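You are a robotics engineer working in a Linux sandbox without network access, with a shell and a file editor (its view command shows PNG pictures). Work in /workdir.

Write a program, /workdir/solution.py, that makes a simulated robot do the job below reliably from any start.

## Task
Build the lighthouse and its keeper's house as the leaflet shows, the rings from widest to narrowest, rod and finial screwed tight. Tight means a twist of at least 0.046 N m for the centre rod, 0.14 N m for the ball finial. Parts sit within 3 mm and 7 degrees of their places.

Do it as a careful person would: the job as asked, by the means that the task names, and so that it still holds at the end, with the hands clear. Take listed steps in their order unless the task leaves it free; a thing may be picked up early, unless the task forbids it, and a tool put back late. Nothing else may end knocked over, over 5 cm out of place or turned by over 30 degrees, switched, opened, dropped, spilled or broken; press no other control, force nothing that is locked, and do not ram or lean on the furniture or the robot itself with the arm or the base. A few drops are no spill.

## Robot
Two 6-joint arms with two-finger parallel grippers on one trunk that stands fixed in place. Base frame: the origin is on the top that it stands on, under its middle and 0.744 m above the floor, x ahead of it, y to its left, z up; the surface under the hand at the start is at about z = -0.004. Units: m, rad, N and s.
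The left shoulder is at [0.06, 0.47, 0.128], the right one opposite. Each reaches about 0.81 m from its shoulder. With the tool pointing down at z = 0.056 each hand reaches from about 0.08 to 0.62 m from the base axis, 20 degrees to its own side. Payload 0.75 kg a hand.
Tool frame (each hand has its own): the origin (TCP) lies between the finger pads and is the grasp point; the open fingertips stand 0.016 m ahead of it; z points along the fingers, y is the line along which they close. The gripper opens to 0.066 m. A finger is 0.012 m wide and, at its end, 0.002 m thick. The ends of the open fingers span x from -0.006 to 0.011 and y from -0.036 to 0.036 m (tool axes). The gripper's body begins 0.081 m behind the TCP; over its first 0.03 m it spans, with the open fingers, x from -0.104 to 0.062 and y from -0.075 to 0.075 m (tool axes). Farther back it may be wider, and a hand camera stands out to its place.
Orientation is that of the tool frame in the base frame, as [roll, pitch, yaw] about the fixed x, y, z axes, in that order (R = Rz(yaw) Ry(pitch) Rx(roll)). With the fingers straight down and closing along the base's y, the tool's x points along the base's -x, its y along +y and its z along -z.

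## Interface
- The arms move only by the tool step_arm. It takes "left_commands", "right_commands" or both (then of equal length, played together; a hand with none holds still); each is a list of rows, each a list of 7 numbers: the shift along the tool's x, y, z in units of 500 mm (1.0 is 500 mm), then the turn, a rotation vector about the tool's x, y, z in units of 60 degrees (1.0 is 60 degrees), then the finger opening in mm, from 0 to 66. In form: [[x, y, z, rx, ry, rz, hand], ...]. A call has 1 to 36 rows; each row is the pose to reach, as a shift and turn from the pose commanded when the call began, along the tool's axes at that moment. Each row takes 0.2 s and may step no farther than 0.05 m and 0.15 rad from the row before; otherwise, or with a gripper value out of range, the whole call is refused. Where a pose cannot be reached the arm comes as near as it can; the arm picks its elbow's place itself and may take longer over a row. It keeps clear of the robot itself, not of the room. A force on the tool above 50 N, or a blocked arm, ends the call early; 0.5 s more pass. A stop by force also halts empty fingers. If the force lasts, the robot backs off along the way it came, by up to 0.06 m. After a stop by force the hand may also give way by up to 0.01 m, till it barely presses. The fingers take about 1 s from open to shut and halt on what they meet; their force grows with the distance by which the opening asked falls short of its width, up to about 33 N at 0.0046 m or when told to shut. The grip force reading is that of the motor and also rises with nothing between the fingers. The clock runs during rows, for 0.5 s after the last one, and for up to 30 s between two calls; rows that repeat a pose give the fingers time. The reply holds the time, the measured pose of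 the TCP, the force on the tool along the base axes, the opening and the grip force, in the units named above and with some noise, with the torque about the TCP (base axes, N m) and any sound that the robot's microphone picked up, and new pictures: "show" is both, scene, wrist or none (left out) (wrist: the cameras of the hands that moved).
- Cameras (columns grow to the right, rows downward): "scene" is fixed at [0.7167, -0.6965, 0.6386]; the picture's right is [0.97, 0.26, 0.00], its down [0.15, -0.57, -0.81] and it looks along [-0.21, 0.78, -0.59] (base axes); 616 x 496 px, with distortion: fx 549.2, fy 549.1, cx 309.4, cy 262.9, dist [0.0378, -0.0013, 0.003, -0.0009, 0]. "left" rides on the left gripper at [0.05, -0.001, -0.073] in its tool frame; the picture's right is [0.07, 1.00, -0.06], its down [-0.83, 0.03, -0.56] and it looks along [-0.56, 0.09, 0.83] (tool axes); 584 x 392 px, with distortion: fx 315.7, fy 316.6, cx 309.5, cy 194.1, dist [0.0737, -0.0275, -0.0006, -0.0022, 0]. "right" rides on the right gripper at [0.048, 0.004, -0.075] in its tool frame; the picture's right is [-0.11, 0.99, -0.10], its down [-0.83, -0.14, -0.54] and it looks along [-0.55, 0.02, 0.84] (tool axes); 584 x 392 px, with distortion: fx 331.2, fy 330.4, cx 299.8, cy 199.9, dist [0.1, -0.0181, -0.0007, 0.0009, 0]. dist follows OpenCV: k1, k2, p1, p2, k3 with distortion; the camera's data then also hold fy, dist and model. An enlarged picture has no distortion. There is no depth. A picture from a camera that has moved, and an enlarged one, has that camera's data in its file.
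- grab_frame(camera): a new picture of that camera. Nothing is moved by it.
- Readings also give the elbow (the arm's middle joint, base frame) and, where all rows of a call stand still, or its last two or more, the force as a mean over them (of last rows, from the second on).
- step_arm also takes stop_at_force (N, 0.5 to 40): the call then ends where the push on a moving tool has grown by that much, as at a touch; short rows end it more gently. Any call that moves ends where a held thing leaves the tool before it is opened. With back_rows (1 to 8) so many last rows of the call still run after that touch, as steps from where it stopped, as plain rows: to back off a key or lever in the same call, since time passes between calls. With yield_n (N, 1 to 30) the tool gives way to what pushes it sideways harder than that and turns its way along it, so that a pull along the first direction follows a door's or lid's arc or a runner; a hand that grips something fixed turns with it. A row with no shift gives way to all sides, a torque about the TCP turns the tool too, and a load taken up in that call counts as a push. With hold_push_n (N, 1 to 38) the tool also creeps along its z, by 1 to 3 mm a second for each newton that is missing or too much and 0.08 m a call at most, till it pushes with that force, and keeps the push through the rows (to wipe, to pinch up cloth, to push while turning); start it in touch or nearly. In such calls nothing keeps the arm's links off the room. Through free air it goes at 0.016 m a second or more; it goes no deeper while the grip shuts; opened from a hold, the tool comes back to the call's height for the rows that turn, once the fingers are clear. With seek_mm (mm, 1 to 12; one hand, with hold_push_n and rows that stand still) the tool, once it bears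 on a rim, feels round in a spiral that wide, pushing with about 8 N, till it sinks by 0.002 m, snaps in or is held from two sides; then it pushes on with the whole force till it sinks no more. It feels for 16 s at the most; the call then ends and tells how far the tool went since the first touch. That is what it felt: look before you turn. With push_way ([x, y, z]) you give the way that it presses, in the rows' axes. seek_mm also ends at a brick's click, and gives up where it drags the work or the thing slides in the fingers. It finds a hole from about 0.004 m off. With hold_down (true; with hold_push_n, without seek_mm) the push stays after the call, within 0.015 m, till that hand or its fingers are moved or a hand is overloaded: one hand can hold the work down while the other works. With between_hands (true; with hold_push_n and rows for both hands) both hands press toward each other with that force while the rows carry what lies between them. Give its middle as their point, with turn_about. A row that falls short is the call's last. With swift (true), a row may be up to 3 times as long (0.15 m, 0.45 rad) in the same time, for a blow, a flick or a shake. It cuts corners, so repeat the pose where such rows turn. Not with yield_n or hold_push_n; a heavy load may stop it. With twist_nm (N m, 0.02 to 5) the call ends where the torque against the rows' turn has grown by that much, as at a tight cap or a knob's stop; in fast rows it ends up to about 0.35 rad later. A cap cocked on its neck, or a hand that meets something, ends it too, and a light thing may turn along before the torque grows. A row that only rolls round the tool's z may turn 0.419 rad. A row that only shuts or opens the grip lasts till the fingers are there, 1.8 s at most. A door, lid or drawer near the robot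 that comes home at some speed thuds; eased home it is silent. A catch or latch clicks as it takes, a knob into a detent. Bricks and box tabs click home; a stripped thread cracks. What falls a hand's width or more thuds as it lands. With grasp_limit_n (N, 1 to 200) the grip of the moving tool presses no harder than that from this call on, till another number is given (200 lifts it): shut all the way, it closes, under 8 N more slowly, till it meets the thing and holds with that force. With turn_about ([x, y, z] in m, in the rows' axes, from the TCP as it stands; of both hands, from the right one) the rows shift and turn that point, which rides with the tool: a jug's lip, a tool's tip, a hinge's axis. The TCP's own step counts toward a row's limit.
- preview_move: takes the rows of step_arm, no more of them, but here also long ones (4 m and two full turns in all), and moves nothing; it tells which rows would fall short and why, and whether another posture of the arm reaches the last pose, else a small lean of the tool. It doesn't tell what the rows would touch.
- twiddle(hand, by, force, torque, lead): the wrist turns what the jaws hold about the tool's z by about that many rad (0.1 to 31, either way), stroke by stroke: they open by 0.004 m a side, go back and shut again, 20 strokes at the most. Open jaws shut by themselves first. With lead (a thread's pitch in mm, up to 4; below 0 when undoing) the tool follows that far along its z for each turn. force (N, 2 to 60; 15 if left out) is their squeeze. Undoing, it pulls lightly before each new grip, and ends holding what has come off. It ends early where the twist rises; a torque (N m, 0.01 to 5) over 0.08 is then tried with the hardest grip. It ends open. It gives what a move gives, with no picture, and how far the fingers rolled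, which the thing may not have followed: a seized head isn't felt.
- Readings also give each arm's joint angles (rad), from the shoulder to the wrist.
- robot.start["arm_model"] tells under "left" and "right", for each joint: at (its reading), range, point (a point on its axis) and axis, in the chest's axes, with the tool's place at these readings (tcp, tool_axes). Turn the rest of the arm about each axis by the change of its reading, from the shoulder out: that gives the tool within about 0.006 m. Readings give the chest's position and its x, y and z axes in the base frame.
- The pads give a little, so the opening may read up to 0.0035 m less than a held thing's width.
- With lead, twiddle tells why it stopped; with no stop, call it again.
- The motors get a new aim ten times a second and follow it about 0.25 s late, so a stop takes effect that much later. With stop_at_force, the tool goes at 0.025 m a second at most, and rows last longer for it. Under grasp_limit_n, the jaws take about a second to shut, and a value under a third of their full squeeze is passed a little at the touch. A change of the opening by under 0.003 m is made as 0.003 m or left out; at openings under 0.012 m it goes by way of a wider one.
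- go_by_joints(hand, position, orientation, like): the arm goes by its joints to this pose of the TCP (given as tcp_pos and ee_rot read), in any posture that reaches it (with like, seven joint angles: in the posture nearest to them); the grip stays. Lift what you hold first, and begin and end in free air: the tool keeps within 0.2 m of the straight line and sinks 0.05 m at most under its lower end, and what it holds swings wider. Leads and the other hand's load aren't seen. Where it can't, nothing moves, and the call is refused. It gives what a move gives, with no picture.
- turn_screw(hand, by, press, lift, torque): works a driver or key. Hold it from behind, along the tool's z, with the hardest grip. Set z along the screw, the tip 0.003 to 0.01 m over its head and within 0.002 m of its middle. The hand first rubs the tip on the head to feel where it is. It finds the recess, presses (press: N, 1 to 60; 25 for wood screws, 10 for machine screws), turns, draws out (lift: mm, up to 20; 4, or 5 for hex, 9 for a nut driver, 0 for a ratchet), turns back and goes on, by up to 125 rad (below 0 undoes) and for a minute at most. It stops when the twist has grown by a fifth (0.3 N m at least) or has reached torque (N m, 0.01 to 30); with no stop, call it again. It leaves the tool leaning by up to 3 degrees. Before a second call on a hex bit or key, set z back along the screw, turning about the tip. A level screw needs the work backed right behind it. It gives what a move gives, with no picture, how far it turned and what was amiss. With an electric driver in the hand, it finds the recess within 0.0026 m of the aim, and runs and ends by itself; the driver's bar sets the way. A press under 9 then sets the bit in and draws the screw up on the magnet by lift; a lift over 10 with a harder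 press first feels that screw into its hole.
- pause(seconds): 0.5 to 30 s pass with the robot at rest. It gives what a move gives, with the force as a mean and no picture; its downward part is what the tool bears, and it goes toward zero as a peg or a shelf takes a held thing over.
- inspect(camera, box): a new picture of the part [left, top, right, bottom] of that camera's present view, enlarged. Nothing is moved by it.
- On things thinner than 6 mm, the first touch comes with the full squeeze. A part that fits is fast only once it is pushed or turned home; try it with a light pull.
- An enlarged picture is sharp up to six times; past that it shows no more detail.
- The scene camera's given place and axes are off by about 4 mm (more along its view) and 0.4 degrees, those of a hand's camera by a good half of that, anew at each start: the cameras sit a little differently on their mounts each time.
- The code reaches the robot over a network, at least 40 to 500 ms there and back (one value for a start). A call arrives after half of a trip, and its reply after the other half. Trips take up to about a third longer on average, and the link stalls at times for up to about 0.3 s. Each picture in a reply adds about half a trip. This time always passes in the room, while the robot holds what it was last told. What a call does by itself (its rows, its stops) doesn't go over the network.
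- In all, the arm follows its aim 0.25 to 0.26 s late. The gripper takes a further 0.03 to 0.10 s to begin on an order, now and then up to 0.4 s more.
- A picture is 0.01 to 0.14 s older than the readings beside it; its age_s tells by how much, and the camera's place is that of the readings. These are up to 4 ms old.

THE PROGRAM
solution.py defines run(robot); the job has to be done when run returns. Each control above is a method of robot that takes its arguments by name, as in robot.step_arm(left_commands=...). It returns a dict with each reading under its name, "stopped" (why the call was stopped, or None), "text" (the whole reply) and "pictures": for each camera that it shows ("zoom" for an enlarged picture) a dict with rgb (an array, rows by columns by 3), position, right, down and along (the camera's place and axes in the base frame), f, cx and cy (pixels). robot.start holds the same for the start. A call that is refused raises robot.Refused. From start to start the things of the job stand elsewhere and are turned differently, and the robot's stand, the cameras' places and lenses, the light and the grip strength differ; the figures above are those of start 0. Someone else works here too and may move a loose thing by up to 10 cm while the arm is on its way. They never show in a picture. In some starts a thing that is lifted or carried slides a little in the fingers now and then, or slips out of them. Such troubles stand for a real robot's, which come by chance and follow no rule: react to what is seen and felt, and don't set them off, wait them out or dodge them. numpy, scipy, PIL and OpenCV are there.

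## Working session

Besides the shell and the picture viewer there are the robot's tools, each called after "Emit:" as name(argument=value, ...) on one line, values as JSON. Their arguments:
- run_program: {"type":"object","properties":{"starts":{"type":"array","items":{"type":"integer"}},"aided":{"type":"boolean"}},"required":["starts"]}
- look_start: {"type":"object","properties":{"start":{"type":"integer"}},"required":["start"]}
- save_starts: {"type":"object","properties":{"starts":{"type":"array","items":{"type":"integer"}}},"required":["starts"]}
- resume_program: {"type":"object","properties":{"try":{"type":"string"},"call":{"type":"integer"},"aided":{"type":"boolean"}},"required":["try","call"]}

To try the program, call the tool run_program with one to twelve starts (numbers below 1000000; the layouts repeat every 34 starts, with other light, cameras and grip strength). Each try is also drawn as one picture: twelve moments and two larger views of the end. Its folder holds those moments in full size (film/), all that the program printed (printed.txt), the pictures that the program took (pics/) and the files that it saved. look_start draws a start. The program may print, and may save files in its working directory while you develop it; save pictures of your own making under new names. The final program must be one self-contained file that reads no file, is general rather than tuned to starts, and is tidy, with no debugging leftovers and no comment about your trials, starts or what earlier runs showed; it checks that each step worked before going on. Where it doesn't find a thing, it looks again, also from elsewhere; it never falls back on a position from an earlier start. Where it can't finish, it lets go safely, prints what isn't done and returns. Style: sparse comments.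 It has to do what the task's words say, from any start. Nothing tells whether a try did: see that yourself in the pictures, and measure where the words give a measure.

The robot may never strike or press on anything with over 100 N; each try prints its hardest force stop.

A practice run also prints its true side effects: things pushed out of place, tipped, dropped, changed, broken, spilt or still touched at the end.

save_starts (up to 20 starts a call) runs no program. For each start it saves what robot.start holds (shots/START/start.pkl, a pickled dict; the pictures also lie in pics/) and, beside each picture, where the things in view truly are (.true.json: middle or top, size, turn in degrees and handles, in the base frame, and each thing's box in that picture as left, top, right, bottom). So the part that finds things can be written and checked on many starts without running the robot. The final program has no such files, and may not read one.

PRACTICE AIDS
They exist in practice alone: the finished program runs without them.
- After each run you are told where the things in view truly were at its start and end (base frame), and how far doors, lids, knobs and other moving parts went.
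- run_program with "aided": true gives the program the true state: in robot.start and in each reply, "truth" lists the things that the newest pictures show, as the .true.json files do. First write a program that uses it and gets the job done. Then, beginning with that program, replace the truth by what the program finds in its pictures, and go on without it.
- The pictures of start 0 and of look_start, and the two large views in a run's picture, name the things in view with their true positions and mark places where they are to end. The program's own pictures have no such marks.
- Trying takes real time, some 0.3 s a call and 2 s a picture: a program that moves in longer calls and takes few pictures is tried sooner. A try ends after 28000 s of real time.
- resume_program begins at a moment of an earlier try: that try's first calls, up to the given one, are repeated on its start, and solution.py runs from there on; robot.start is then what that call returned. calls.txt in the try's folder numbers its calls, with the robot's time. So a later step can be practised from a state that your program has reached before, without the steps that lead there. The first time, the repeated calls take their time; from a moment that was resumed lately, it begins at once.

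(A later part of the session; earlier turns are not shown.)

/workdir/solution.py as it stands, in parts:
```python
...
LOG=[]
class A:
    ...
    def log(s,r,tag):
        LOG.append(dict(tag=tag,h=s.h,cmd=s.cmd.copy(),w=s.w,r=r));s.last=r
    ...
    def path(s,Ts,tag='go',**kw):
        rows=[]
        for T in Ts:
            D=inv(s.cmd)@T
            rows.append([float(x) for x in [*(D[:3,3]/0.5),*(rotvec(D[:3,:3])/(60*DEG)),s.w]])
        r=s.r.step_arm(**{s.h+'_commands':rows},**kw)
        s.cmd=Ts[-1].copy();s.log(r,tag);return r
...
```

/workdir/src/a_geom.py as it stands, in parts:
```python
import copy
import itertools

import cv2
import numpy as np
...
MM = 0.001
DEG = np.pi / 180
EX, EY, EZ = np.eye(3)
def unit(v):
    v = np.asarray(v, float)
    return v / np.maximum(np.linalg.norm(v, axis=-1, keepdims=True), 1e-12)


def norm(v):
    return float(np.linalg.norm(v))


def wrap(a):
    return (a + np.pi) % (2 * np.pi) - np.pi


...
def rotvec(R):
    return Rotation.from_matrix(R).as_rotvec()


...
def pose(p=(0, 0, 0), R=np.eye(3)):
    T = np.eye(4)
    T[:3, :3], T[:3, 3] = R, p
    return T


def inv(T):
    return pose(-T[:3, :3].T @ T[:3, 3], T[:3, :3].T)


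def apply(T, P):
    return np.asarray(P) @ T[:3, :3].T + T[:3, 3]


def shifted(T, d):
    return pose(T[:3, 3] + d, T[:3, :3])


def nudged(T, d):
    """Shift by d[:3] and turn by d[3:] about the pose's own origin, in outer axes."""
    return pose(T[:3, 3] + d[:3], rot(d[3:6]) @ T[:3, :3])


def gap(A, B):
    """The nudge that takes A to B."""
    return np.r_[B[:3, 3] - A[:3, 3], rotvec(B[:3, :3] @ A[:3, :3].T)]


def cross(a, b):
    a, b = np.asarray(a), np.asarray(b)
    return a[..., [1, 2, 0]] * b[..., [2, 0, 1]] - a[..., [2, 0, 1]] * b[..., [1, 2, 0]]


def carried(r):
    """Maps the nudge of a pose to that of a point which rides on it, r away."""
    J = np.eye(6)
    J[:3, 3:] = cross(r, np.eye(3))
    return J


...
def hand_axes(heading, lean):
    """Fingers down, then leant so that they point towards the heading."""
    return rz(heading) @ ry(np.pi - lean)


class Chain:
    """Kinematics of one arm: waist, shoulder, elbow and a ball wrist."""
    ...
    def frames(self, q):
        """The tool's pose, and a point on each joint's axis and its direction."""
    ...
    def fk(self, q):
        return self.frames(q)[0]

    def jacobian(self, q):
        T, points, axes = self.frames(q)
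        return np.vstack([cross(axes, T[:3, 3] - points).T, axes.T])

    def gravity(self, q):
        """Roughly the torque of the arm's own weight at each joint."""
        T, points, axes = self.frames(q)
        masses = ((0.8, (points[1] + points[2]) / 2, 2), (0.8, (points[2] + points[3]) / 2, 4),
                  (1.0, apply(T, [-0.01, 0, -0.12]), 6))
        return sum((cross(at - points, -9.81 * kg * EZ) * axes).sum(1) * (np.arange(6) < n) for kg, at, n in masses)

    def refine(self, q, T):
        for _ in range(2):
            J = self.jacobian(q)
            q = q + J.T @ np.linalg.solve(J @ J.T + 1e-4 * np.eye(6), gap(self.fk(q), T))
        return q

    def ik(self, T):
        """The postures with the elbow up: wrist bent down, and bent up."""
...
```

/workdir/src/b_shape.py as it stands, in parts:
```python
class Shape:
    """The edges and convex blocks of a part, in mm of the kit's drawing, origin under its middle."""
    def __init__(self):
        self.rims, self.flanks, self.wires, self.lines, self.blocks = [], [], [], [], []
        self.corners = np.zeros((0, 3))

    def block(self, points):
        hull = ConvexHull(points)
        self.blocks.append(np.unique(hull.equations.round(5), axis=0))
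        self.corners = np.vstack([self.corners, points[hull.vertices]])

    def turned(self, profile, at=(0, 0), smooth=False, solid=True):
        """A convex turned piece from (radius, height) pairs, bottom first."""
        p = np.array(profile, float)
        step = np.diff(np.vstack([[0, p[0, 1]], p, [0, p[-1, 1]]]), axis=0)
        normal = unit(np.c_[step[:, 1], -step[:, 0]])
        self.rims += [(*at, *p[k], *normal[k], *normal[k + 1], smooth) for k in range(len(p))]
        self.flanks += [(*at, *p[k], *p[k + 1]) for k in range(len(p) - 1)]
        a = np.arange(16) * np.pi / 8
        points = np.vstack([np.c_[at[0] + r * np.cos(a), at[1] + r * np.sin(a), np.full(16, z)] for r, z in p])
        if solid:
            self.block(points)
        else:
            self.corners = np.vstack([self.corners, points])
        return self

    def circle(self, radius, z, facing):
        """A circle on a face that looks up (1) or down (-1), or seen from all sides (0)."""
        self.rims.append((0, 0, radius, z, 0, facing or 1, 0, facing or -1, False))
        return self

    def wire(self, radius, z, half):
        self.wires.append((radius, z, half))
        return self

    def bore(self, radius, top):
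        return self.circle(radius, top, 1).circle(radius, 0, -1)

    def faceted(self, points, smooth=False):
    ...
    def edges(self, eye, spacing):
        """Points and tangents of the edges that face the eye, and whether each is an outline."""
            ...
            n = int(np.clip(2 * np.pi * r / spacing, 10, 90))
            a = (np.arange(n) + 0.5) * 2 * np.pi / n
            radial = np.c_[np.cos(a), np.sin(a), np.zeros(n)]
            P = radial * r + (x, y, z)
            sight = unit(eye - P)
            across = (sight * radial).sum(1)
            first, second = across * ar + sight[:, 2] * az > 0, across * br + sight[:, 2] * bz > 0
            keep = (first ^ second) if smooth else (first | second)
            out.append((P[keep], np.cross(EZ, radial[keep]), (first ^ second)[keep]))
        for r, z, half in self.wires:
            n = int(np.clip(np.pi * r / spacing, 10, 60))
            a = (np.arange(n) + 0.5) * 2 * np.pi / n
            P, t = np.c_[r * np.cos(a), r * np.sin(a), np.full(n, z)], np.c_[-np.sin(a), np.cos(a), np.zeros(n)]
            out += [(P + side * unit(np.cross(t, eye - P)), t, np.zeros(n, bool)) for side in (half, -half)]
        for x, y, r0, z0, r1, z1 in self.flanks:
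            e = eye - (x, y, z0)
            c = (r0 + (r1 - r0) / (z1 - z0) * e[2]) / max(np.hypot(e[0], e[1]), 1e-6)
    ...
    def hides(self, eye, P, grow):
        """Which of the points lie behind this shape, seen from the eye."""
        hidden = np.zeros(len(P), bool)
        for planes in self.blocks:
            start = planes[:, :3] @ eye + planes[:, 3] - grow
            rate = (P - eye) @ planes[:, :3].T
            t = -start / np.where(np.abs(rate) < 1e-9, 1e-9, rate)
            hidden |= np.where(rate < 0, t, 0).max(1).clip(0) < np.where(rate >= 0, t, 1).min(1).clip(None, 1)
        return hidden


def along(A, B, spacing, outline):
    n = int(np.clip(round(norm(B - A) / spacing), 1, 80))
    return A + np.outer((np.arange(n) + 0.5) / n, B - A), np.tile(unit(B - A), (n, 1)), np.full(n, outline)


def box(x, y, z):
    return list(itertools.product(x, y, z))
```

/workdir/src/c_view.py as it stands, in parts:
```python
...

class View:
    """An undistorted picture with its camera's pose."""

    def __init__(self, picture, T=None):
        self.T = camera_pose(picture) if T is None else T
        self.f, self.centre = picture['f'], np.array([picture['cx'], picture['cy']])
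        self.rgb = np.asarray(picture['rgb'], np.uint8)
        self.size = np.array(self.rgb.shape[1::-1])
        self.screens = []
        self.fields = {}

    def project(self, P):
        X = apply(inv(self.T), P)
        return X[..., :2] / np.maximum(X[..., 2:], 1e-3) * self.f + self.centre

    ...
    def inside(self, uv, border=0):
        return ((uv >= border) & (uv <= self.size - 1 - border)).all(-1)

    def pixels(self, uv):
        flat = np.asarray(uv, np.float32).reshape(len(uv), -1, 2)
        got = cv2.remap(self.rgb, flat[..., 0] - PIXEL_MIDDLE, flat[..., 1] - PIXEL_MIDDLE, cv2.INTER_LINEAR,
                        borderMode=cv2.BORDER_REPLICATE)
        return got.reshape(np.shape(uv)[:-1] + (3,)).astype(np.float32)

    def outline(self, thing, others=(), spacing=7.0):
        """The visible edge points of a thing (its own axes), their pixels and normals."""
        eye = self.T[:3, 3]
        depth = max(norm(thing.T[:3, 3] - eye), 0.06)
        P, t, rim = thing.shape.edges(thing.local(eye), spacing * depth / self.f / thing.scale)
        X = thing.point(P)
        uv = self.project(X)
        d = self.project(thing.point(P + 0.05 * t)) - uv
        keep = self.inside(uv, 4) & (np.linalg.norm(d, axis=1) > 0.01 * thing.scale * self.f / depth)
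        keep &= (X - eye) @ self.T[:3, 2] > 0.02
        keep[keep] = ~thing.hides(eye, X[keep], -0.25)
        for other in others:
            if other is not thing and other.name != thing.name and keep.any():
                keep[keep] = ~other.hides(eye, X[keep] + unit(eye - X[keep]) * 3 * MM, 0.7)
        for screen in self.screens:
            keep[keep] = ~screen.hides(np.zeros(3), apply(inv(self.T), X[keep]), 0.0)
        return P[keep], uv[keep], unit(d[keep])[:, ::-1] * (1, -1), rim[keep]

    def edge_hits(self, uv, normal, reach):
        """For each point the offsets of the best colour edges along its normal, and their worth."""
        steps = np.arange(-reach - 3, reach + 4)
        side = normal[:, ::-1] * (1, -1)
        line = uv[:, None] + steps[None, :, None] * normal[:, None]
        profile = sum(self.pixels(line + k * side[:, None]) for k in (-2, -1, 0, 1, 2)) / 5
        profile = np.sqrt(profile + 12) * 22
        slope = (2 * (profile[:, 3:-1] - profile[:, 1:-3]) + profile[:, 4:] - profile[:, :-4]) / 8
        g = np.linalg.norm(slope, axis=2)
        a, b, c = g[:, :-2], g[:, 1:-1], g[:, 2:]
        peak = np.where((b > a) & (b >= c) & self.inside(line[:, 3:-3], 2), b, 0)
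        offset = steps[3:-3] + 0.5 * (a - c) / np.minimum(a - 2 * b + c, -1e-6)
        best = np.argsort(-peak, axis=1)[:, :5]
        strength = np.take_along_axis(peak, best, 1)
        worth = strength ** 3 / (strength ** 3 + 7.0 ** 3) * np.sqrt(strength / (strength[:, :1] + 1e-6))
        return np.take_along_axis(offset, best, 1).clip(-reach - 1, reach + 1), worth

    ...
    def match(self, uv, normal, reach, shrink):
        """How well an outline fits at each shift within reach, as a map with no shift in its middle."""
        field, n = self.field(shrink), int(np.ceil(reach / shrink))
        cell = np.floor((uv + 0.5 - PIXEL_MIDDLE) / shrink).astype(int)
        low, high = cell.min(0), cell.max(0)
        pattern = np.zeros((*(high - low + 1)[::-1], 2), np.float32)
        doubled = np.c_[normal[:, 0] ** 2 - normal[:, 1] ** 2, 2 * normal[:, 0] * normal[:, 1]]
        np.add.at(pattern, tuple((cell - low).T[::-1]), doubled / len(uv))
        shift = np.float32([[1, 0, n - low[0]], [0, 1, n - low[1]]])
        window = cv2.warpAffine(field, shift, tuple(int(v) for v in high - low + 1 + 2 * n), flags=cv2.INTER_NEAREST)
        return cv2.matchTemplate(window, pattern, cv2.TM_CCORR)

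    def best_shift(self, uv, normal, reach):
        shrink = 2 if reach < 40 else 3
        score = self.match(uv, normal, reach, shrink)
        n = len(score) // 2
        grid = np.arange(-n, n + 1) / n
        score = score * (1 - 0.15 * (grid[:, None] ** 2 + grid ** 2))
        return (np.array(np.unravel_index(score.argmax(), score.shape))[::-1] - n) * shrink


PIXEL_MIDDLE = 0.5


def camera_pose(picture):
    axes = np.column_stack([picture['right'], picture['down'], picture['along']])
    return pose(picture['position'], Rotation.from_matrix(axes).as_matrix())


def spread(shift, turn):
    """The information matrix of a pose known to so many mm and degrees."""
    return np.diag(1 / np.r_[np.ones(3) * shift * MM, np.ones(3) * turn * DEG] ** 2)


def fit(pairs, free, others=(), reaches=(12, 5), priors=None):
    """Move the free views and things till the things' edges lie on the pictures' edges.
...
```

```bash
cd /workdir; python3 - <<'E'
s=open('src/b_shape.py').read()
s=s.replace('np.cross','cross')
s=s.replace('''        self.rims, self.flanks, self.wires, self.lines, self.blocks = [], [], [], [], []
        self.corners = np.zeros((0, 3))

    def block(self, points):
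        hull = ConvexHull(points)
        self.blocks.append(np.unique(hull.equations.round(5), axis=0))
        self.corners = np.vstack([self.corners, points[hull.vertices]])

    def turned(self, profile, at=(0, 0), smooth=False, solid=True):''','''        self.rims, self.flanks, self.wires, self.lines, self.hulls = [], [], [], [], []
        self.clear = False

    def block(self, points):
        self.hulls.append(ConvexHull(np.array(points, float)))
        return self

    @cached_property
    def corners(self):
        return np.vstack([hull.points[hull.vertices] for hull in self.hulls])

    @cached_property
    def planes(self):
        faces = [np.unique(hull.equations.round(4), axis=0) for hull in self.hulls]
        most = max(len(f) for f in faces)
        return np.array([np.resize(f, (most, 4)) for f in faces]).transpose(1, 0, 2)

    @cached_property
    def skin(self):
        """Points all over the surface."""
        spacing = max(6.0, np.ptp(self.corners, axis=0).prod() ** (1 / 3) / 10)
        points = [self.corners]
        for hull in self.hulls:
            for a, b, c in hull.points[hull.simplices]:
                n = int(max(norm(b - a), norm(c - a), norm(c - b)) / spacing) + 1
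                u, v = np.array(np.triu_indices(n + 1)) / n
                points.append(a + np.outer(u, b - a) + np.outer(1 - v, c - a))
        points = np.vstack(points)
        first = np.unique(np.floor(points / spacing), axis=0, return_index=True)[1]
        return points[np.sort(first)]

    def turned(self, profile, at=(0, 0), smooth=False):''')
s=s.replace('''        points = np.vstack([np.c_[at[0] + r * np.cos(a), at[1] + r * np.sin(a), np.full(16, z)] for r, z in p])
        if solid:
            self.block(points)
        else:
            self.corners = np.vstack([self.corners, points])
        return self
''','''        return self.block([(at[0] + r * np.cos(t), at[1] + r * np.sin(t), z) for r, z in p for t in a])

    def peg(self, at, z, height=8.0, radius=2.8):
        return self.turned([(radius, z), (radius, z + height - 0.9), (radius - 0.9, z + height)], at, True)
''')
s=s.replace('''        self.block(points)
        return self

    def patch''','''        return self.block(points)

    def patch''')
i=s.index('        hidden = np.zeros(len(P), bool)');j=s.index('def along')
s=s[:i]+'''        normals = self.planes[..., :3]
        start = (normals @ eye + self.planes[..., 3] - grow)[..., None]
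        rate = normals @ (P - eye).T
        t = -start / np.where(np.abs(rate) < 1e-9, 1e-9, rate)
        enter, leave = np.where(rate < 0, t, 0).max(0), np.where(rate >= 0, t, 1).min(0)
        return (enter.clip(0) < leave.clip(None, 1)).any(0)

    def distance(self, P):
        return (self.planes[..., :3] @ P.T + self.planes[..., 3:]).max(0).min(0)


'''+s[j:]
open('src/b_shape.py','w').write(s)
s=open('src/a_geom.py').read().replace('import itertools\n','import itertools\nfrom functools import cached_property, lru_cache\n')
open('src/a_geom.py','w').write(s)
E
cat > src/c_kit.py <<'E'


KIT_SCALE = 0.9625 * MM
MAT = 6.5 * MM
ROCK_TOP, ROD_TOP, STUD = 17.8, 217.0, 11.7
STUD_AT, SPRUCE_AT, HOUSE_AT = (58.8, -1.7), (-85.9, 27.9), (-29.7, -13.3)
RINGS = [f'ring {k + 1}' for k in range(7)]


def rock_shape():
    rim = np.array([(-108.5, 48.8), (-113.1, -21.0), (-84.0, -55.8), (-5.9, -65.6), (83.5, -57.4), (120.4, -20.5),
                    (114.4, 32.4), (63.8, 60.9), (-44.7, 62.7)])
    shape = Shape().faceted([(*p, z) for p in rim for z in (0.8, 16.2)] + [(*p, 17.5) for p in rim - 1.2 * unit(rim)],
                            smooth=True)
    for at in (SPRUCE_AT, np.add(HOUSE_AT, (14, 0)), np.add(HOUSE_AT, (-14, 0))):
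        shape.peg(at, 17.5)
    return shape.peg(STUD_AT, 17.5, 11.5)


def house_shape():
    shape = Shape().faceted(box((-26, 26), (-21, 21), (0.3, 31.7)))
    for side in (1, -1):
        shape.patch([(side * 26, y, z) for y, z in oblong(-5, 5, 11.8, 22.8)], side * EX)
        shape.patch([(side * x, -21, z) for x, z in oblong(12, 20, 11.8, 22.8)], -EY)
        shape.peg((side * 14, 0), 31.7)
    return shape.patch([(x, -21, z) for x, z in oblong(-5.1, 5.1, 0.4, 21)], -EY)


def glazing_shape():
    shape = Shape().turned([(17.6, 0), (17.6, 30)]).circle(17.6, 2.7, 0).circle(17.6, 0, 0)
    shape.clear = True
    return shape


def oblong(left, right, low, high):
    return [(left, low), (right, low), (right, high), (left, high)]


@lru_cache(None)
def shape_of(name):
    if name in RINGS:
        less = 1.6 * RINGS.index(name)
        return Shape().turned([(29 - less, 0.3), (27.43 - less, 23.65)]).bore(6.46, 23.65)
    return {
        'rock': rock_shape,
        'house': house_shape,
        'glazing': glazing_shape,
        'spruce': lambda: Shape().turned([(15.45, 0), (15.9, 10.4), (10.35, 23.8)], smooth=True)
        .turned([(12.9, 23.8), (6.1, 39.75)]).turned([(8.9, 39.75), (0.6, 60)]),
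        'roof': lambda: Shape().faceted(box((-28, 28), (-25, 25), (0, 4.9)) + box((-28, 28), (-8, 8), (21,)))
        .peg((0, 0), 21),
        'chimney': lambda: Shape().turned([(7.37, 0), (7.37, 16.9)]).turned([(8.4, 16.9), (8.4, 21)])
        .circle(4.9, 21, 1),
        'rod': lambda: Shape().turned([(5.9, 0), (5.9, ROD_TOP - 1.7), (4.2, ROD_TOP)], smooth=True)
        .peg((0, 0), ROD_TOP, 11.3),
        'gallery': lambda: Shape().turned([(28, 0), (28, 5.2)]).turned([(12.9, 5.2), (12.9, 9.7)]).bore(6.46, 9.7)
        .wire(26.6, 17.3, 0.6).wire(26.6, 11.75, 0.6),
        'lens': lambda: Shape().turned([(9.85, 0), (11.36, 2.5), (11.36, 18.7), (9.85, 21)], smooth=True).bore(6.4, 21),
        'cap': lambda: Shape().turned([(22, 0), (22, 7.9), (10.5, 18)]).bore(6.5, 18),
        'finial': lambda: Shape().turned([(6.7, 0), (10, 4.3), (11.1, 8.8), (11.1, 17.2), (9.45, 21.6), (5.7, 24.6),
                                          (2.5, 26)], smooth=True),
    }[name]()


@lru_cache(None)
def hand_shape(opening):
    """The gripper and wrist in tool axes, in mm; only the fingers carry edges."""
    shape, w = Shape(), opening / 2
    for side in (1, -1):
        shape.faceted(box((6.3, -3.5), (side * w, side * (w + 1.9)), (16,))
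                      + box((18.2, -26), (side * (w + 6.3), side * (w + 28.6)), (-45,)))
    shape.lines = [line for line in shape.lines if max(line[0][2], line[1][2]) > 0]
    for side in (1, -1):
        shape.block(box((12, -19), (side * (w + 6), side * (w + 27)), (-68,))
                    + box((24, -25), (side * (w + 5), side * (w + 27)), (-42,))
                    + box((14, -15), (side * (w + 3), side * (w + 18)), (-18,)))
    shape.block(box((-20, 14), (-76, 76), (-66, -90)) + box((-34, 28), (-20, 20), (-90, -98)))
    shape.block(box((-36, 28), (-24, 24), (-90, -150)) + box((-22, 22), (-28, 28), (-220,)))
    shape.block([(x, y, z) for x, z in ((-103, -83), (-114, -113), (-68, -135), (-30, -128), (-30, -110))
                 for y in (-24, 24)])
    return shape.block(box((25, 62), (-11, 11), (-66, -92)))


@lru_cache(None)
def link_shape():
    return Shape().block(box((-30, 30), (-34, 34), (-20, 320)))
E
cat > src/d_belief.py <<'E'


def spread(shift, turn):
    """Standard deviations of a pose, from mm and degrees (one figure or three)."""
    return np.r_[np.ones(3) * shift * MM, np.ones(3) * turn * DEG]


class Frame:
    """A pose in the room, or on a parent frame or arm."""

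    def __init__(self, value, parent=None):
        self.value, self.parent, self.span = value, parent, None

    @property
    def T(self):
        return self.value if self.parent is None else self.parent.T @ self.value

    def move(self, d):
        self.value = nudged(self.value, d)

    def slopes(self, size):
        """How the pose depends on the filter's state."""
        J, R = np.zeros((6, size)), np.eye(3)
        if self.parent is not None:
            base = self.parent.T
            J, R = carried(self.T[:3, 3] - base[:3, 3]) @ self.parent.slopes(size), base[:3, :3]
        if self.span is not None:
            J[:, self.span] = block_diag(R, R)
        return J


class Scale:
    """Metres for each mm of the drawing."""

    def __init__(self, value):
        self.value, self.span = value, None

    def move(self, d):
        self.value = self.value * np.exp(d[0])


class Thing(Frame):
    def __init__(self, name, shape, value, scale, parent=None):
        super().__init__(value, parent)
        self.name, self.shape, self.scale = name, shape, scale

    def at(self, T):
        return Thing(self.name, self.shape, T, Scale(self.scale.value))

    def local(self, P):
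        return apply(inv(self.T), P) / self.scale.value

    def point(self, P):
        return apply(self.T, np.asarray(P, float) * self.scale.value)

    def place(self, x=0.0, y=0.0, z=0.0):
        """The pose of a spot on the thing."""
        return self.T @ pose(np.array([x, y, z]) * self.scale.value)

    def hides(self, eye, P, grow):
        return self.shape.hides(self.local(eye), self.local(P), grow)

    def distance(self, P):
        return self.shape.distance(self.local(P)) * self.scale.value


class Belief:
    """A Kalman filter over the poses of things and cameras, the arms' faults and the kit's size."""
    FLOOR = np.r_[spread(0.1, 0.2), 0.003]

    def __init__(self):
        self.cov, self.nodes = np.zeros((0, 0)), []

    def doubt(self, node, sigma):
        """Enter a node, or forget what was known of it."""
        if node.span is None:
            node.span = slice(len(self.cov), len(self.cov) + len(sigma))
            self.cov = block_diag(self.cov, np.eye(len(sigma)))
            self.nodes.append(node)
        self.fade(node.span, 0.0, sigma)
        return node

    def fade(self, span, keep, sigma):
        self.cov[span, :] *= keep
        self.cov[:, span] *= keep
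        self.cov[span, span] += np.diag(np.square(sigma)) * (1 - keep ** 2)

    def loosen(self, node, sigma):
        self.cov[node.span, node.span] += np.diag(np.square(sigma))

    def hang(self, frame, parent, sigma, T=None):
        """Let a frame ride on another parent from now on."""
        frame.value, frame.parent = inv(parent.T) @ (frame.T if T is None else T), parent
        self.doubt(frame, sigma)

    def slopes(self, thing, other):
        n = len(self.cov)
        A = np.zeros((7, n))
        A[:6] = thing.slopes(n) - carried(thing.T[:3, 3] - other.T[:3, 3]) @ other.slopes(n)
        if thing.scale.span is not None:
            A[6, thing.scale.span] = 1
        return A

    def between(self, thing, other):
        """The covariance of a thing's pose and size as seen from another frame."""
        A = self.slopes(thing, other)
        return A @ self.cov @ A.T + np.diag(self.FLOOR ** 2)

    def learn(self, thing, camera, found, info):
        """Take in a fit: the pose and size that a camera found, and the information behind them."""
        A = self.slopes(thing, camera)
        shared = self.cov @ A.T
        S = A @ shared + np.diag(self.FLOOR ** 2)
        wanted, gain = inv(camera.T) @ found.T, shared @ np.linalg.inv(S)
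        slack = np.zeros(7)
        for _ in range(3):
            rest = np.r_[gap(thing.T, camera.T @ wanted), np.log(found.scale.value / thing.scale.value)] - slack
            step = gain @ rest
            slack += rest - A @ step
            for node in self.nodes:
                node.move(step[node.span])
        self.cov -= shared @ np.linalg.solve(np.eye(7) + info @ S, info) @ shared.T
        self.cov = (self.cov + self.cov.T) / 2
E
python3 - <<'E'
s=open('/workdir/src/c_view.py').read()
s=s[s.index('class View:'):s.index('def spread')].replace('np.cross','cross')
s='\n\n'+s.replace('\n\nPIXEL_MIDDLE = 0.5\n','').replace(' - PIXEL_MIDDLE, flat[..., 1] - PIXEL_MIDDLE',' - 0.5, flat[..., 1] - 0.5').replace('(uv + 0.5 - PIXEL_MIDDLE) / shrink','uv / shrink')
s=s.replace('''    def __init__(self, picture, T=None):
        self.T = camera_pose(picture) if T is None else T
''','''    def __init__(self, picture, T):
        self.T = T
''').replace('        self.screens = []\n','')
i=s.index('    def outline');j=s.index('    def edge_hits')
s=s[:i]+'''    def outline(self, thing, others=(), spacing=7.0):
        """The visible edge points of a thing (its own axes), their pixels and normals, and which are outline."""
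        eye, scale = self.T[:3, 3], thing.scale.value
        depth = max(np.linalg.norm(thing.point(thing.shape.corners) - eye, axis=1).min(), 0.06)
        P, t, rim = thing.shape.edges(thing.local(eye), spacing * depth / self.f / scale)
        X = thing.point(P)
        uv = self.project(X)
        d = self.project(thing.point(P + 0.05 * t)) - uv
        ahead = (X - eye) @ self.T[:3, 2]
        keep = self.inside(uv, 4) & (ahead > 0.02) & (np.linalg.norm(d, axis=1) * ahead > 0.01 * scale * self.f)
        if not thing.shape.clear:
            keep[keep] = ~thing.hides(eye, X[keep], -0.25)
        for other in others:
            if keep.any():
                keep[keep] = ~other.hides(eye, X[keep] + unit(eye - X[keep]) * 2.5 * MM, 0.7)
        return P[keep], uv[keep], unit(d[keep])[:, ::-1] * (1, -1), rim[keep]

    def in_front(self, thing, others, margin):
        """Those of the others that may hide some of the thing."""
        box_of = self.project(thing.point(thing.shape.corners))
        low, high = box_of.min(0) - margin, box_of.max(0) + margin
        spans = [(other, self.project(other.point(other.shape.corners))) for other in others]
        return [other for other, uv in spans if other.name != thing.name and not other.shape.clear
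                and (uv.max(0) > low).all() and (uv.min(0) < high).all()]

'''+s[j:]
s+='''class Fit:
    """A copy of a thing, moved till its edges lie on those of a picture; S is the covariance of its prior."""

    def __init__(self, view, thing, S, others, reaches, shift=(0, 0)):
        self.thing, weights = thing.at(thing.T), np.linalg.inv(S)
        self.share = self.count = self.surprise = 0.0
        middle = thing.point(thing.shape.corners.mean(0))
        slopes = np.vstack([self.slopes(view, np.array([middle]), n[None]) for n in np.eye(2)])
        offset = S @ slopes.T @ np.linalg.solve(slopes @ S @ slopes.T + np.eye(2), shift)
        self.put(thing, offset)
        for reach in reaches:
            P, uv, normal, rim = view.outline(self.thing, others)
            if len(P) < 8:
                return
            hits, worth = view.edge_hits(uv, normal, reach)
            outward = np.sign(((uv - view.project(self.thing.point(P * (0, 0, 0.5) + (0, 0, 0.5 * P[:, 2].mean()))))
                               * normal).sum(1)) * rim
            for blur in np.geomspace(reach / 2, max(reach / 6, 0.9), 4):
                X = self.thing.point(P)
                pixel = (X - view.T[:3, 3]) @ view.T[:3, 2] / view.f
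                miss = hits - ((view.project(X) - uv) * normal).sum(1)[:, None]
                like = worth * np.exp(-0.5 * (miss / blur) ** 2)
                total = like.sum(1)
                weight = total / (total + 0.15) / (0.2 + 0.6 * blur ** 2 + (0.15 * MM / pixel) ** 2)
                weight *= min(1, 80 / len(P))
                J = np.c_[self.slopes(view, X, normal), outward * (0.25 + 0.1 * MM / pixel)]
                H, b = J.T @ (J * weight[:, None]), J.T @ (weight * (like * miss).sum(1) / (total + 1e-9))
                swell = H[:7, 7] / (H[7, 7] + 1)
                self.info = H[:7, :7] - np.outer(swell, H[:7, 7])
                offset = offset + np.linalg.solve(self.info + weights, b[:7] - swell * b[7] - weights @ offset)
                self.put(thing, offset)
        near = worth * (np.abs(miss) < 1.2 + 0.2 * MM / pixel[:, None])
        self.share, self.count = float(np.minimum(1, 1.5 * near.max(1)).mean()), len(P)
        self.surprise = float(offset @ weights @ offset)

    @property
    def merit(self):
        return self.share - 0.008 * self.surprise

    def put(self, thing, offset):
        self.thing.value = nudged(thing.T, offset)
        self.thing.scale.value = thing.scale.value * np.exp(offset[6])

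    def slopes(self, view, X, normal):
        """How far each point moves along its normal in the picture, by the thing's nudge and growth."""
        pixel = (X - view.T[:3, 3]) @ view.T[:3, 2] / view.f
        slope = np.c_[normal, -(normal * (view.project(X) - view.centre)).sum(1) / view.f] / pixel[:, None]
        slope, arm = slope @ view.T[:3, :3].T, X - self.thing.T[:3, 3]
        return np.c_[slope, cross(arm, slope), (slope * arm).sum(1)]


def track(view, thing, S, others):
    """The best fit of a thing near where it is expected."""
    corners = thing.point(thing.shape.corners)
    middle = corners.mean(0)
    across = view.T[:3, :2].T @ carried(middle - thing.T[:3, 3])[:3]
    pixels = view.f / norm(middle - view.T[:3, 3])
    reach = min(3.5 * np.sqrt(np.linalg.eigvalsh(across @ S[:6, :6] @ across.T)[-1]) * pixels, 200)
    others = view.in_front(thing, others, reach)
    warp = 2 * np.sqrt(np.trace(S[3:, 3:])) * np.linalg.norm(corners - middle, axis=1).max() * pixels
    reaches = (16, 9, 5, 4) if warp > 12 else (9, 5, 4)
    fits = [Fit(view, thing, S, others, reaches)]
    _, uv, normal, _ = view.outline(thing, others, 5.0)
    if reach > 6 and len(uv) >= 8:
        fits += [Fit(view, thing, S, others, reaches, shift) for shift in view.best_shifts(uv, normal, reach, 2)]
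    return max(fits, key=lambda fit: fit.merit)
'''
i=s.index('    def best_shift');j=s.index('def camera_pose')
s=s[:i]+'''    def best_shifts(self, uv, normal, reach, count):
        shrink = 2 if reach < 40 else 3
        score = self.match(uv, normal, reach, shrink)
        n = len(score) // 2
        grid = np.arange(-n, n + 1) / n
        score = score * (1 - 0.15 * (grid[:, None] ** 2 + grid ** 2))
        return [(cell - n) * shrink for cell, _ in peaks(score, 3, count)]


def peaks(score, apart, count):
    """The highest local maxima as ((column, row), value)."""
    rows, columns = np.nonzero(score >= cv2.dilate(score, np.ones((2 * apart + 1,) * 2, np.uint8)))
    order = np.argsort(-score[rows, columns])[:count]
    return [(np.array([columns[k], rows[k]]), float(score[rows[k], columns[k]])) for k in order]


'''+s[j:]
open('/workdir/src/e_view.py','w').write(s)
E
rm src/c_view.py
cat > src/f_arm.py <<'E'


class Arm:
    """One arm: where its readings put it, where it truly is, and how to move it finely.

    The joints stick, so each stays put till its aim has crossed a band; aims are set at the band's edge."""
    FAULTS = np.r_[spread(3, (0.3, 0.3, 0.1)), np.full(3, 3 * MM), 0.015, 0.02, 0.025, 0.05, 0.04, 0.05,
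                   np.full(6, 0.012), 0, 0.002, 0.004, 0.012, 0.012, 0, np.full(6, 0.004)]
    USUAL = np.array([0.6, 0.3, 1.4, 0.0, 1.0, 0.0])

    def __init__(self, robot, side, belief):
        self.robot, self.side, self.belief = robot, side, belief
        start = robot.start
        self.chain = Chain(start['arm_model'][side], np.array(start['chest position']))
        self.real = copy.copy(self.chain)
        self.value, self.span = np.zeros(len(self.FAULTS)), None
        belief.doubt(self, self.FAULTS)
        self.q = np.array(start[side + '_joint angles'])[Chain.JOINTS]
        self.edges = np.zeros((2, 6))
        self.opening, self.limit, self.held = 66.0, 200.0, None
        self.take(start)
        self.aim, self.commanded = self.q.copy(), self.reading
        mount = inv(self.reading) @ camera_pose(start['pictures'][side])
        self.camera = belief.doubt(Frame(mount, self), spread(2.5, 0.3))
        self.camera.name, self.camera.lens = side, start['pictures'][side]

    def take(self, reply):
        side, before = self.side, self.q
        self.reading = pose(reply[side + '_tcp_pos'], Rotation.from_euler('xyz', reply[side + '_ee_rot']).as_matrix())
        self.q = self.chain.refine(np.array(reply[side + '_joint angles'])[Chain.JOINTS], self.reading)
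        self.width, self.squeeze = reply[side + '_width'] / MM, reply[side + '_finger_force']
        self.force = np.array(reply[side + '_contact_force'])
        moved = norm(self.q - before)
        keep = np.exp(-0.5 * (moved / 0.6) ** 2 - moved / 5)
        self.belief.fade(slice(self.span.stop - 6, self.span.stop), keep, self.FAULTS[-6:])
        self.value = np.r_[self.value[:-6], keep * self.value[-6:]]
        self.move(0)

    def move(self, d):
        self.value = self.value + d
        self.real.lengths = self.chain.lengths + self.value[6:9]
        self.base = nudged(pose(self.chain.shoulder), self.value[:6]) @ pose(-self.chain.shoulder)
        self.T = self.true_pose(self.q)

    def causes(self, q):
        return np.hstack([np.eye(6), np.diag(q - self.USUAL), np.diag(self.chain.gravity(q)), np.eye(6)])

    def bent(self, q):
        return q + self.causes(q) @ self.value[9:]

    def true_pose(self, q):
        return self.base @ self.real.fk(self.bent(q))

    def slopes(self, size):
        q = self.bent(self.q)
        T, points, _ = self.real.frames(q)
        J = np.zeros((6, size))
        links = np.vstack([unit([points[2] - points[1], points[3] - points[2], T[:3, 2]]).T, np.zeros((3, 3))])
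        J[:, self.span] = np.hstack([carried(T[:3, 3] - points[0]), links, self.real.jacobian(q) @ self.causes(self.q)])
        return J

    def postures(self, T):
        """The readings at which the tool is truly at T."""
        found = []
        for true in self.real.ik(inv(self.base) @ T):
            q = 2 * true - self.bent(true)
            found.append(q + true - self.bent(q))
        return found

    def near(self, T, q=None):
        """The posture for T that follows on from q, or None."""
        q = self.q if q is None else q
        found = [q + wrap(p - q) for p in self.postures(T)]
        best = min(found, key=lambda p: norm(p - q), default=None)
        return best if best is not None and self.room(best) > 0 else None

    def room(self, q):
        """How far the posture is from the joints' ends and from a straight elbow."""
        return min((q - self.chain.low).min() - 0.06, (self.chain.high - q).min() - 0.06, q[2] + self.chain.crank * -1 - 0.25)

    def band(self, q):
        """The lead of the aim at which each joint begins to move down, and up."""
        load = self.chain.gravity(q)
        middle = load * (0, -0.003, -0.0019, 0, 0, 0)
        half = np.array([0.003, 0.006, 0.009, 0.004, 0.005, 0.004]) + abs(load) * (0, 0.00165, 0, 0, 0, 0)
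        return np.array([middle - half, middle + half]) + self.edges

    def send(self, aims, **options):
        """Play joint aims as rows; gives the last reply."""
        poses, last = [], self.aim
        for aim in aims:
            step = gap(self.chain.fk(last), self.chain.fk(aim))
            n = int(max(norm(step[:3]) / 0.045, norm(step[3:]) / 0.135, abs(aim - last).max() / 0.2)) + 1
            poses += [last + (aim - last) * (k + 1) / n for k in range(n)]
            last = aim
        for first in range(0, len(poses), 36):
            batch = poses[first:first + 36]
            moves = [inv(self.commanded) @ self.chain.fk(aim) for aim in batch]
            rows = [[*map(float, np.r_[D[:3, 3] / 0.5, rotvec(D[:3, :3]) / (60 * DEG)]), float(self.opening)]
                    for D in moves]
            reply = self.robot.step_arm(**{self.side + '_commands': rows}, **options)
            self.aim, self.commanded = batch[-1], self.chain.fk(batch[-1])
            self.take(reply)
            if reply['stopped']:
                self.aim, self.commanded = self.q.copy(), self.reading
                break
        return reply

    def follow(self, path, learn=True, push=0.0, **options):
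        """Lead the joints through the postures of a path."""
        aims, last, lead = [], self.q, self.aim - self.q
        way = np.zeros(6)
        for q in path:
            moving = abs(q - last) > 0.0008
            turned = moving & (np.sign(q - last) != way)
            way = np.where(moving, np.sign(q - last), way)
            band = self.band(q)
            before, lead = lead, np.where(way > 0, band[1], np.where(way < 0, band[0], lead))
            if (abs(lead - before) * turned > 0.008).any():
                aims.append(last + lead)
            aims.append(q + lead + push)
            last = np.where(moving, q, last)
        reply = self.send(aims, **options)
        if learn and not reply['stopped']:
            short = np.clip(path[-1] - self.q, -0.012, 0.012)
            self.edges += short * np.array([np.where(way < 0, 1, 0.5), np.where(way > 0, 1, 0.5)]) * abs(way)
            self.edges = np.clip(self.edges, -0.025, 0.025)
        return reply

    def jump(self, q):
        """Go to a posture by the robot's own joint move, which also pins down what is commanded."""
        T = self.chain.fk(q)
        reply = self.robot.go_by_joints(hand=self.side, position=T[:3, 3].tolist(), like=np.insert(q, 2, 0).tolist(),
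                                        orientation=Rotation.from_matrix(T[:3, :3]).as_euler('xyz').tolist())
        self.aim, self.commanded = q.copy(), T
        self.take(reply)
E
cat > exp/e6.py <<'E'
import pickle
def run(robot):
    B=Belief();arms=[Arm(robot,h,B) for h in('left','right')]
    rng=np.random.default_rng(0);LOG=[]
    for a,sg in zip(arms,(1,-1)):
        a.jump(a.postures(pose([0.30,0.5*sg,0.30],hand_axes(0,0.3)))[0])
    for a,sg in zip(arms,(1,-1)):
        n=0
        while n<6:
            T=pose([rng.uniform(0.42,0.55),sg*rng.uniform(-0.05,0.3),rng.uniform(0.13,0.28)],hand_axes(-sg*rng.uniform(0,1.2),rng.uniform(20,55)*DEG))
            q=a.near(T)
            if q is None or q[4]<0.3: continue
            n+=1;q0=a.q
            m=int(abs(q-q0).max()/0.08)+4
            s=np.linspace(0,1,m+1)[1:];s=s*s*(3-2*s)
            a.follow([q0+(q-q0)*k for k in s]+[q])
            print(a.side,'q',np.round(q,2),'err',np.round(gap(a.T,T)*1000,1))
            for k in range(8):
                T=shifted(T,[rng.normal()*0.0015*(k<3),rng.normal()*0.0015*(k<3),-0.003])
                q=a.near(T);q0=a.q
                a.follow([q0+(q-q0)*0.6,q,q])
                print('   dq',np.round((q-q0)*1000).astype(int),'left',np.round((q-a.q)*1000).astype(int),'err',np.round(gap(a.T,T)[:3]*1000,1))
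        a.jump(a.postures(pose([0.30,0.5*sg,0.30],hand_axes(0,0.3)))[0])
E
cat > build.sh <<'E'
#!/bin/bash
cat src/[a-y]_*.py "${@:-src/z_run.py}" > solution.py; python3 -m py_compile solution.py
E
chmod +x build.sh; ./build.sh exp/e6.py
```

```text
(no output)
```

Emit:
run_program(starts=[7])

```text
start 7: the program ran to its end; ended at 185 s after 112 calls; force stops 0; side effects: none; picture: runs/011_start7/film.png
truly, at the start (base frame, m): rock base middle [0.414, 0.036, 0.016], turned 92.0 degrees; tower ring middle [0.526, -0.08, 0.013], turned -15.0 degrees; tower ring middle [0.576, 0.249, 0.013], turned -147.0 degrees; tower ring middle [0.339, -0.312, 0.007], turned -147.0 degrees; tower ring middle [0.643, -0.226, 0.013], turned 38.0 degrees; tower ring middle [0.614, -0.069, 0.013], turned -105.0 degrees; tower ring middle [0.641, -0.134, 0.013], turned -68.0 degrees; tower ring middle [0.268, 0.49, 0.007], turned 180.0 degrees; gallery middle [0.404, -0.181, 0.01], turned 22.0 degrees; beacon lens middle [0.489, 0.379, 0.012], turned 56.0 degrees; lamp glazing middle [0.3, 0.311, 0.016], turned 54.0 degrees; tower roof middle [0.317, 0.216, 0.01], turned 35.0 degrees; keeper house middle [0.305, 0.421, 0.021], turned 86.0 degrees; house roof middle [0.453, -0.257, 0.016], turned 55.0 degrees; chimney middle [0.394, 0.358, 0.012], turned 144.0 degrees; toy spruce middle [0.499, -0.191, 0.031], turned 66.0 degrees
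truly, at the end (base frame, m): rock base middle [0.414, 0.036, 0.016], turned 92.0 degrees; tower ring middle [0.526, -0.08, 0.013], turned -15.0 degrees; tower ring middle [0.576, 0.249, 0.013], turned -147.0 degrees; tower ring middle [0.339, -0.312, 0.007], turned -147.0 degrees; tower ring middle [0.643, -0.226, 0.013], turned 38.0 degrees; tower ring middle [0.614, -0.069, 0.013], turned -105.0 degrees; tower ring middle [0.641, -0.134, 0.013], turned -68.0 degrees; tower ring middle [0.268, 0.49, 0.007], turned 180.0 degrees; gallery middle [0.404, -0.181, 0.01], turned 22.0 degrees; beacon lens middle [0.489, 0.379, 0.012], turned 56.0 degrees; lamp glazing middle [0.3, 0.311, 0.016], turned 54.0 degrees; tower roof middle [0.317, 0.216, 0.01], turned 35.0 degrees; keeper house middle [0.305, 0.421, 0.021], turned 86.0 degrees; house roof middle [0.453, -0.257, 0.016], turned 55.0 degrees; chimney middle [0.394, 0.358, 0.012], turned 144.0 degrees; toy spruce middle [0.499, -0.191, 0.031], turned 66.0 degrees
  -7  10] err [-0.3  0.2 -0.2]
   dq [  4 -10  30 -10 -22  10] left [-3 -5  9  8 -7 -3] err [ 0.2 -0.4  0. ]
   dq [ -3 -10  30   8 -22  -3] left [ 1  5 -9 -1  8 -1] err [-0.4  0.2 -0.7]
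   dq [ 1  0 11 -1 -6  0] left [  1   3 -12   0  11   3] err [-0.6  0.   1.3]
   dq [ 1 -1  7  0 -3  4] left [-1  0  5  1 -2  1] err [ 0.3 -0.6 -1.6]
   dq [ -1  -4  23   1 -15   2] left [ 0  2  2 -1 -5 -2] err [ 0.9  0.4 -1.7]
right q [ 0.81  0.43  1.28 -0.15  0.5   0.19] err [ 0.5 -0.9  1.8  7.6 -5.3 -1. ]
   dq [ -5  -2  13   3 -20  -2] left [ 2  0  0 -1  2  7] err [-1.2  0.9 -0.5]
   dq [ -1  -2  15   2 -11   4] left [  0   0  -3   2   3 -12] err [0.1 0.1 1. ]
   dq [ 4  5 -1 -7 -3 -1] left [ 0  5 -2 -3  6  6] err [ 0.2 -0.1 -3.3]
   dq [ 0  7  5 -6 -3  9] left [-2  3 -4  3  3  8] err [ 1.4 -0.6 -0.4]
   dq [-2  5  3  0 -6 11] left [-3 -2 -2  2 -6  1] err [ 1.7 -0.3  3.1]
   dq [ -3   0   5  -1 -15   4] left [ -2   0   0   9   1 -15] err [ 0.4 -0.6 -0.4]
   dq [ -2   2   7   6  -8 -11] left [ 3  2 -4  0  2 -4] err [-1.1  1.9  0.2]
   dq [ 3  4  3 -3 -7 -1] left [ 0 -1  2 -5 -1  3] err [ 0.1 -0.5 -0.1]
right q [ 0.63  0.38  1.39  0.12  0.84 -0.23] err [-1.6  0.4 -0.4 -5.3  7.  -4.3]
   dq [  4  12 -10  -7   6  12] left [ 1  0 -5 -1 -8  8] err [1.9 1.7 2.7]
   dq [  0   0   5   0 -18   5] left [-1 -2  5  0 -7  5] err [ 0.4 -0.5  0.1]
   dq [ -1  -6  21   1 -19   3] left [ -3  -4   9   6   1 -10] err [-1.4 -2.  -1.3]
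   dq [ -3  -2  15   7  -8 -12] left [ -2   5 -10   6  13 -16] err [ 0.3  0.  -0.2]
   dq [ -2   7  -3   7   4 -18] left [-1 -1 -3 -4  1 -1] err [ 1.1 -0.7  1.7]
   dq [-1  1  3 -3 -7 -3] left [-2  1  4  2 -9 -4] err [ 1.  -0.4 -1.2]
   dq [ -2   4  10   3 -18  -6] left [ 2  3 -2 -1  5  6] err [-0.8  0.7 -1. ]
   dq [ 2  5  4  0 -4  4] left [-1 -2  1 -5  2 12] err [ 0.1 -1.2  0.4]
right q [ 0.27  0.2   1.72  0.52  0.83 -1.01] err [ 0.6 -0.1 -0.5  2.7 -0.1 -0.7]
   dq [  8   7   4   5 -13   1] left [ 1 -3  4  2 -5 -6] err [-0.3  0.2  0.4]
   dq [ -3  -3  14   9 -13 -17] left [ 0 -2 -1 -4  1  1] err [ 0.1 -0.6  1. ]
   dq [-1  2  4  1 -6 -5] left [ 3  2 -1 -2  1  1] err [-0.6  1.1 -0.7]
   dq [ 3  5  4  2 -6 -6] left [ 1 -3  3 -8 -3  8] err [-0.5 -0.8 -0.2]
   dq [  1   1   9  -3 -11   1] left [ -5   1  -3   6   4 -10] err [ 0.9 -1.2  0.5]
   dq [ -5   5   2  10  -4 -17] left [ 1 -2  3  7 -5 -5] err [-0.2  1.   0.8]
   dq [  1   2   8  12 -12 -12] left [ 1  2 -5 -2  5  9] err [0.1 0.7 0.4]
   dq [ 1  6  0  2 -3  2] left [-1  4 -5 -1  7  5] err [ 0.3 -0.2 -0.8]
```

```bash
cd /workdir
cat > exp/e7.py <<'E'
import pickle
def run(robot):
    B=Belief();arms=[Arm(robot,h,B) for h in('left','right')]
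    rng=np.random.default_rng(0);LOG=[]
    for a,sg in zip(arms,(1,-1)):
        a.jump(a.postures(pose([0.30,0.5*sg,0.30],hand_axes(0,0.3)))[0])
    a=arms[0]
    q=a.near(pose([0.45,0.1,0.2],hand_axes(-0.9,40*DEG)))
    a.jump(q)
    for j in range(6):
        st=0.004 if j==1 else 0.002
        for k in [1]*12+[-1]*20+[1]*8:
            aim=a.aim.copy();aim[j]+=st*k
            r=a.send([aim])
            LOG.append((j,aim,a.q.copy(),np.array(r['left_joint angles'])[Chain.JOINTS],r['clock']))
    for k in range(8):
        r=a.send([a.aim]*3);LOG.append((6,a.aim.copy(),a.q.copy(),np.array(r['left_joint angles'])[Chain.JOINTS],r['clock']))
    pickle.dump(LOG,open('log.pkl','wb'))
E
./build.sh exp/e7.py
```

```text
(no output)
```

Emit:
run_program(starts=[7], aided=true)

```text
start 7: the program ran to its end; ended at 206 s after 251 calls; force stops 0; side effects: none; picture: runs/012_start7/film.png
truly, at the start (base frame, m): rock base middle [0.414, 0.036, 0.016], turned 92.0 degrees; tower ring middle [0.526, -0.08, 0.013], turned -15.0 degrees; tower ring middle [0.576, 0.249, 0.013], turned -147.0 degrees; tower ring middle [0.339, -0.312, 0.007], turned -147.0 degrees; tower ring middle [0.643, -0.226, 0.013], turned 38.0 degrees; tower ring middle [0.614, -0.069, 0.013], turned -105.0 degrees; tower ring middle [0.641, -0.134, 0.013], turned -68.0 degrees; tower ring middle [0.268, 0.49, 0.007], turned 180.0 degrees; gallery middle [0.404, -0.181, 0.01], turned 22.0 degrees; beacon lens middle [0.489, 0.379, 0.012], turned 56.0 degrees; lamp glazing middle [0.3, 0.311, 0.016], turned 54.0 degrees; tower roof middle [0.317, 0.216, 0.01], turned 35.0 degrees; keeper house middle [0.305, 0.421, 0.021], turned 86.0 degrees; house roof middle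 [0.453, -0.257, 0.016], turned 55.0 degrees; chimney middle [0.394, 0.358, 0.012], turned 144.0 degrees; toy spruce middle [0.499, -0.191, 0.031], turned 66.0 degrees
truly, at the end (base frame, m): rock base middle [0.414, 0.036, 0.016], turned 92.0 degrees; tower ring middle [0.526, -0.08, 0.013], turned -15.0 degrees; tower ring middle [0.576, 0.249, 0.013], turned -147.0 degrees; tower ring middle [0.339, -0.312, 0.007], turned -147.0 degrees; tower ring middle [0.643, -0.226, 0.013], turned 38.0 degrees; tower ring middle [0.614, -0.069, 0.013], turned -105.0 degrees; tower ring middle [0.641, -0.134, 0.013], turned -68.0 degrees; tower ring middle [0.268, 0.49, 0.007], turned 180.0 degrees; gallery middle [0.404, -0.181, 0.01], turned 22.0 degrees; beacon lens middle [0.489, 0.379, 0.012], turned 56.0 degrees; lamp glazing middle [0.3, 0.311, 0.016], turned 54.0 degrees; tower roof middle [0.317, 0.216, 0.01], turned 35.0 degrees; keeper house middle [0.305, 0.421, 0.021], turned 86.0 degrees; house roof middle [0.453, -0.257, 0.016], turned 55.0 degrees; chimney middle [0.394, 0.358, 0.012], turned 144.0 degrees; toy spruce middle [0.499, -0.191, 0.031], turned 66.0 degrees
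```

```bash
cd /workdir; python3 - <<'E'
import pickle,numpy as np
np.set_printoptions(linewidth=250,suppress=True,precision=0)
L=pickle.load(open('runs/012_start7/log.pkl','rb'))
for j in range(7):
    E=[e for e in L if e[0]==j];A=np.array([e[1] for e in E]);Q=np.array([e[3] for e in E]);Qv=np.array([e[2] for e in E])
    if j==6: print(((Q-Q[0])*1000).astype(int));break
    f=lambda x:' '.join('%3d'%round(v*1000) for v in x)
    print('j',j);print(' aim',f(A[:,j]-A[0,j]));print(' q  ',f(Q[:,j]-A[0,j]));print(' other range',np.ptp(Q,axis=0)*1000, 'virt-real sd',np.std(Qv-Q,0)*1e4)
E
```

```text
j 0
 aim   0   2   4   6   8  10  12  14  16  18  20  22  20  18  16  14  12  10   8   6   4   2   0  -2  -4  -6  -8 -10 -12 -14 -16 -18 -16 -14 -12 -10  -8  -6  -4  -2
 q    -1   0   2   4   6   6  11  14  16  16  18  21  21  21  21  16  16  13  11  11   7   4   2  -1  -3  -3  -3  -7  -8 -12 -14 -17 -17 -17 -17 -14 -10  -7  -5  -1
 other range [38.  1.  0. 16. 10. 21.] virt-real sd [ 7.  4.  8. 15.  9. 19.]
j 1
 aim   0   4   8  12  16  20  24  28  32  36  40  44  40  36  32  28  24  20  16  12   8   4   0  -4  -8 -12 -16 -20 -24 -28 -32 -36 -32 -28 -24 -20 -16 -12  -8  -4
 q     4  10  10  13  22  24  29  32  36  45  45  48  48  48  48  48  48  48  48  48  48  48  43  41  36  31  29  22  20  17  11   6   6   6   6   6   6   6   6   6
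 other range [ 5. 44.  5. 17. 14. 19.] virt-real sd [ 7.  6. 10. 15. 12. 17.]
j 2
 aim   0   2   4   6   8  10  12  14  16  18  20  22  20  18  16  14  12  10   8   6   4   2   0  -2  -4  -6  -8 -10 -12 -14 -16 -18 -16 -14 -12 -10  -8  -6  -4  -2
 q     5   5   5   8   8   8  15  24  24  24  24  24  24  24  24  24  24  20  20  20  12  12   5   5   5   1   0   0   0  -6  -7 -13 -13 -13  -9  -6  -6  -6  -2   1
 other range [ 2.  2. 37. 16. 12. 19.] virt-real sd [ 6.  6.  8. 16. 12. 15.]
j 3
 aim   0   2   4   6   8  10  12  14  16  18  20  22  20  18  16  14  12  10   8   6   4   2   0  -2  -4  -6  -8 -10 -12 -14 -16 -18 -16 -14 -12 -10  -8  -6  -4  -2
 q    -6  -5  -5  -1  -1  -1  -1  -1  14  16  16  16  16  16  16  16  16  16   4   0   0   0   0  -5  -6  -6  -6 -13 -15 -15 -15 -22 -24 -26 -22 -22 -20 -17 -12 -12
 other range [ 3.  0.  0. 42. 10.  7.] virt-real sd [ 7.  4.  9. 15. 12. 12.]
j 4
 aim   0   2   4   6   8  10  12  14  16  18  20  22  20  18  16  14  12  10   8   6   4   2   0  -2  -4  -6  -8 -10 -12 -14 -16 -18 -16 -14 -12 -10  -8  -6  -4  -2
 q    -2   5   5   5   5  14  14  14  14  14  18  18  19  19  19  19  19  14  14  14  14  12  12  12   2  -2  -2  -2  -2  -2  -2  -2  -2  -5  -5  -5  -5  -5  -5  -3
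 other range [ 1.  0.  0. 12. 24. 12.] virt-real sd [ 4.  5.  9. 13. 18. 17.]
j 5
 aim   0   2   4   6   8  10  12  14  16  18  20  22  20  18  16  14  12  10   8   6   4   2   0  -2  -4  -6  -8 -10 -12 -14 -16 -18 -16 -14 -12 -10  -8  -6  -4  -2
 q     1   0   0   0   6   6  10  10  10  19  20  20  20  20  20   8   8   6   8   8   8   8  -6  -6  -6  -4  -4  -4 -16 -16 -16 -16 -16 -16 -16  -9  -6  -6  -6  -6
 other range [ 0.  0.  0.  8.  4. 36.] virt-real sd [ 3.  3.  7. 12.  9. 14.]
[[0 0 0 0 0 0]
 [0 0 0 0 0 0]
 [0 0 0 0 0 0]
 [0 0 0 0 0 0]
 [0 0 0 0 0 0]
 [0 0 0 0 0 0]
 [0 0 0 0 0 0]
 [0 0 0 0 0 0]]
```

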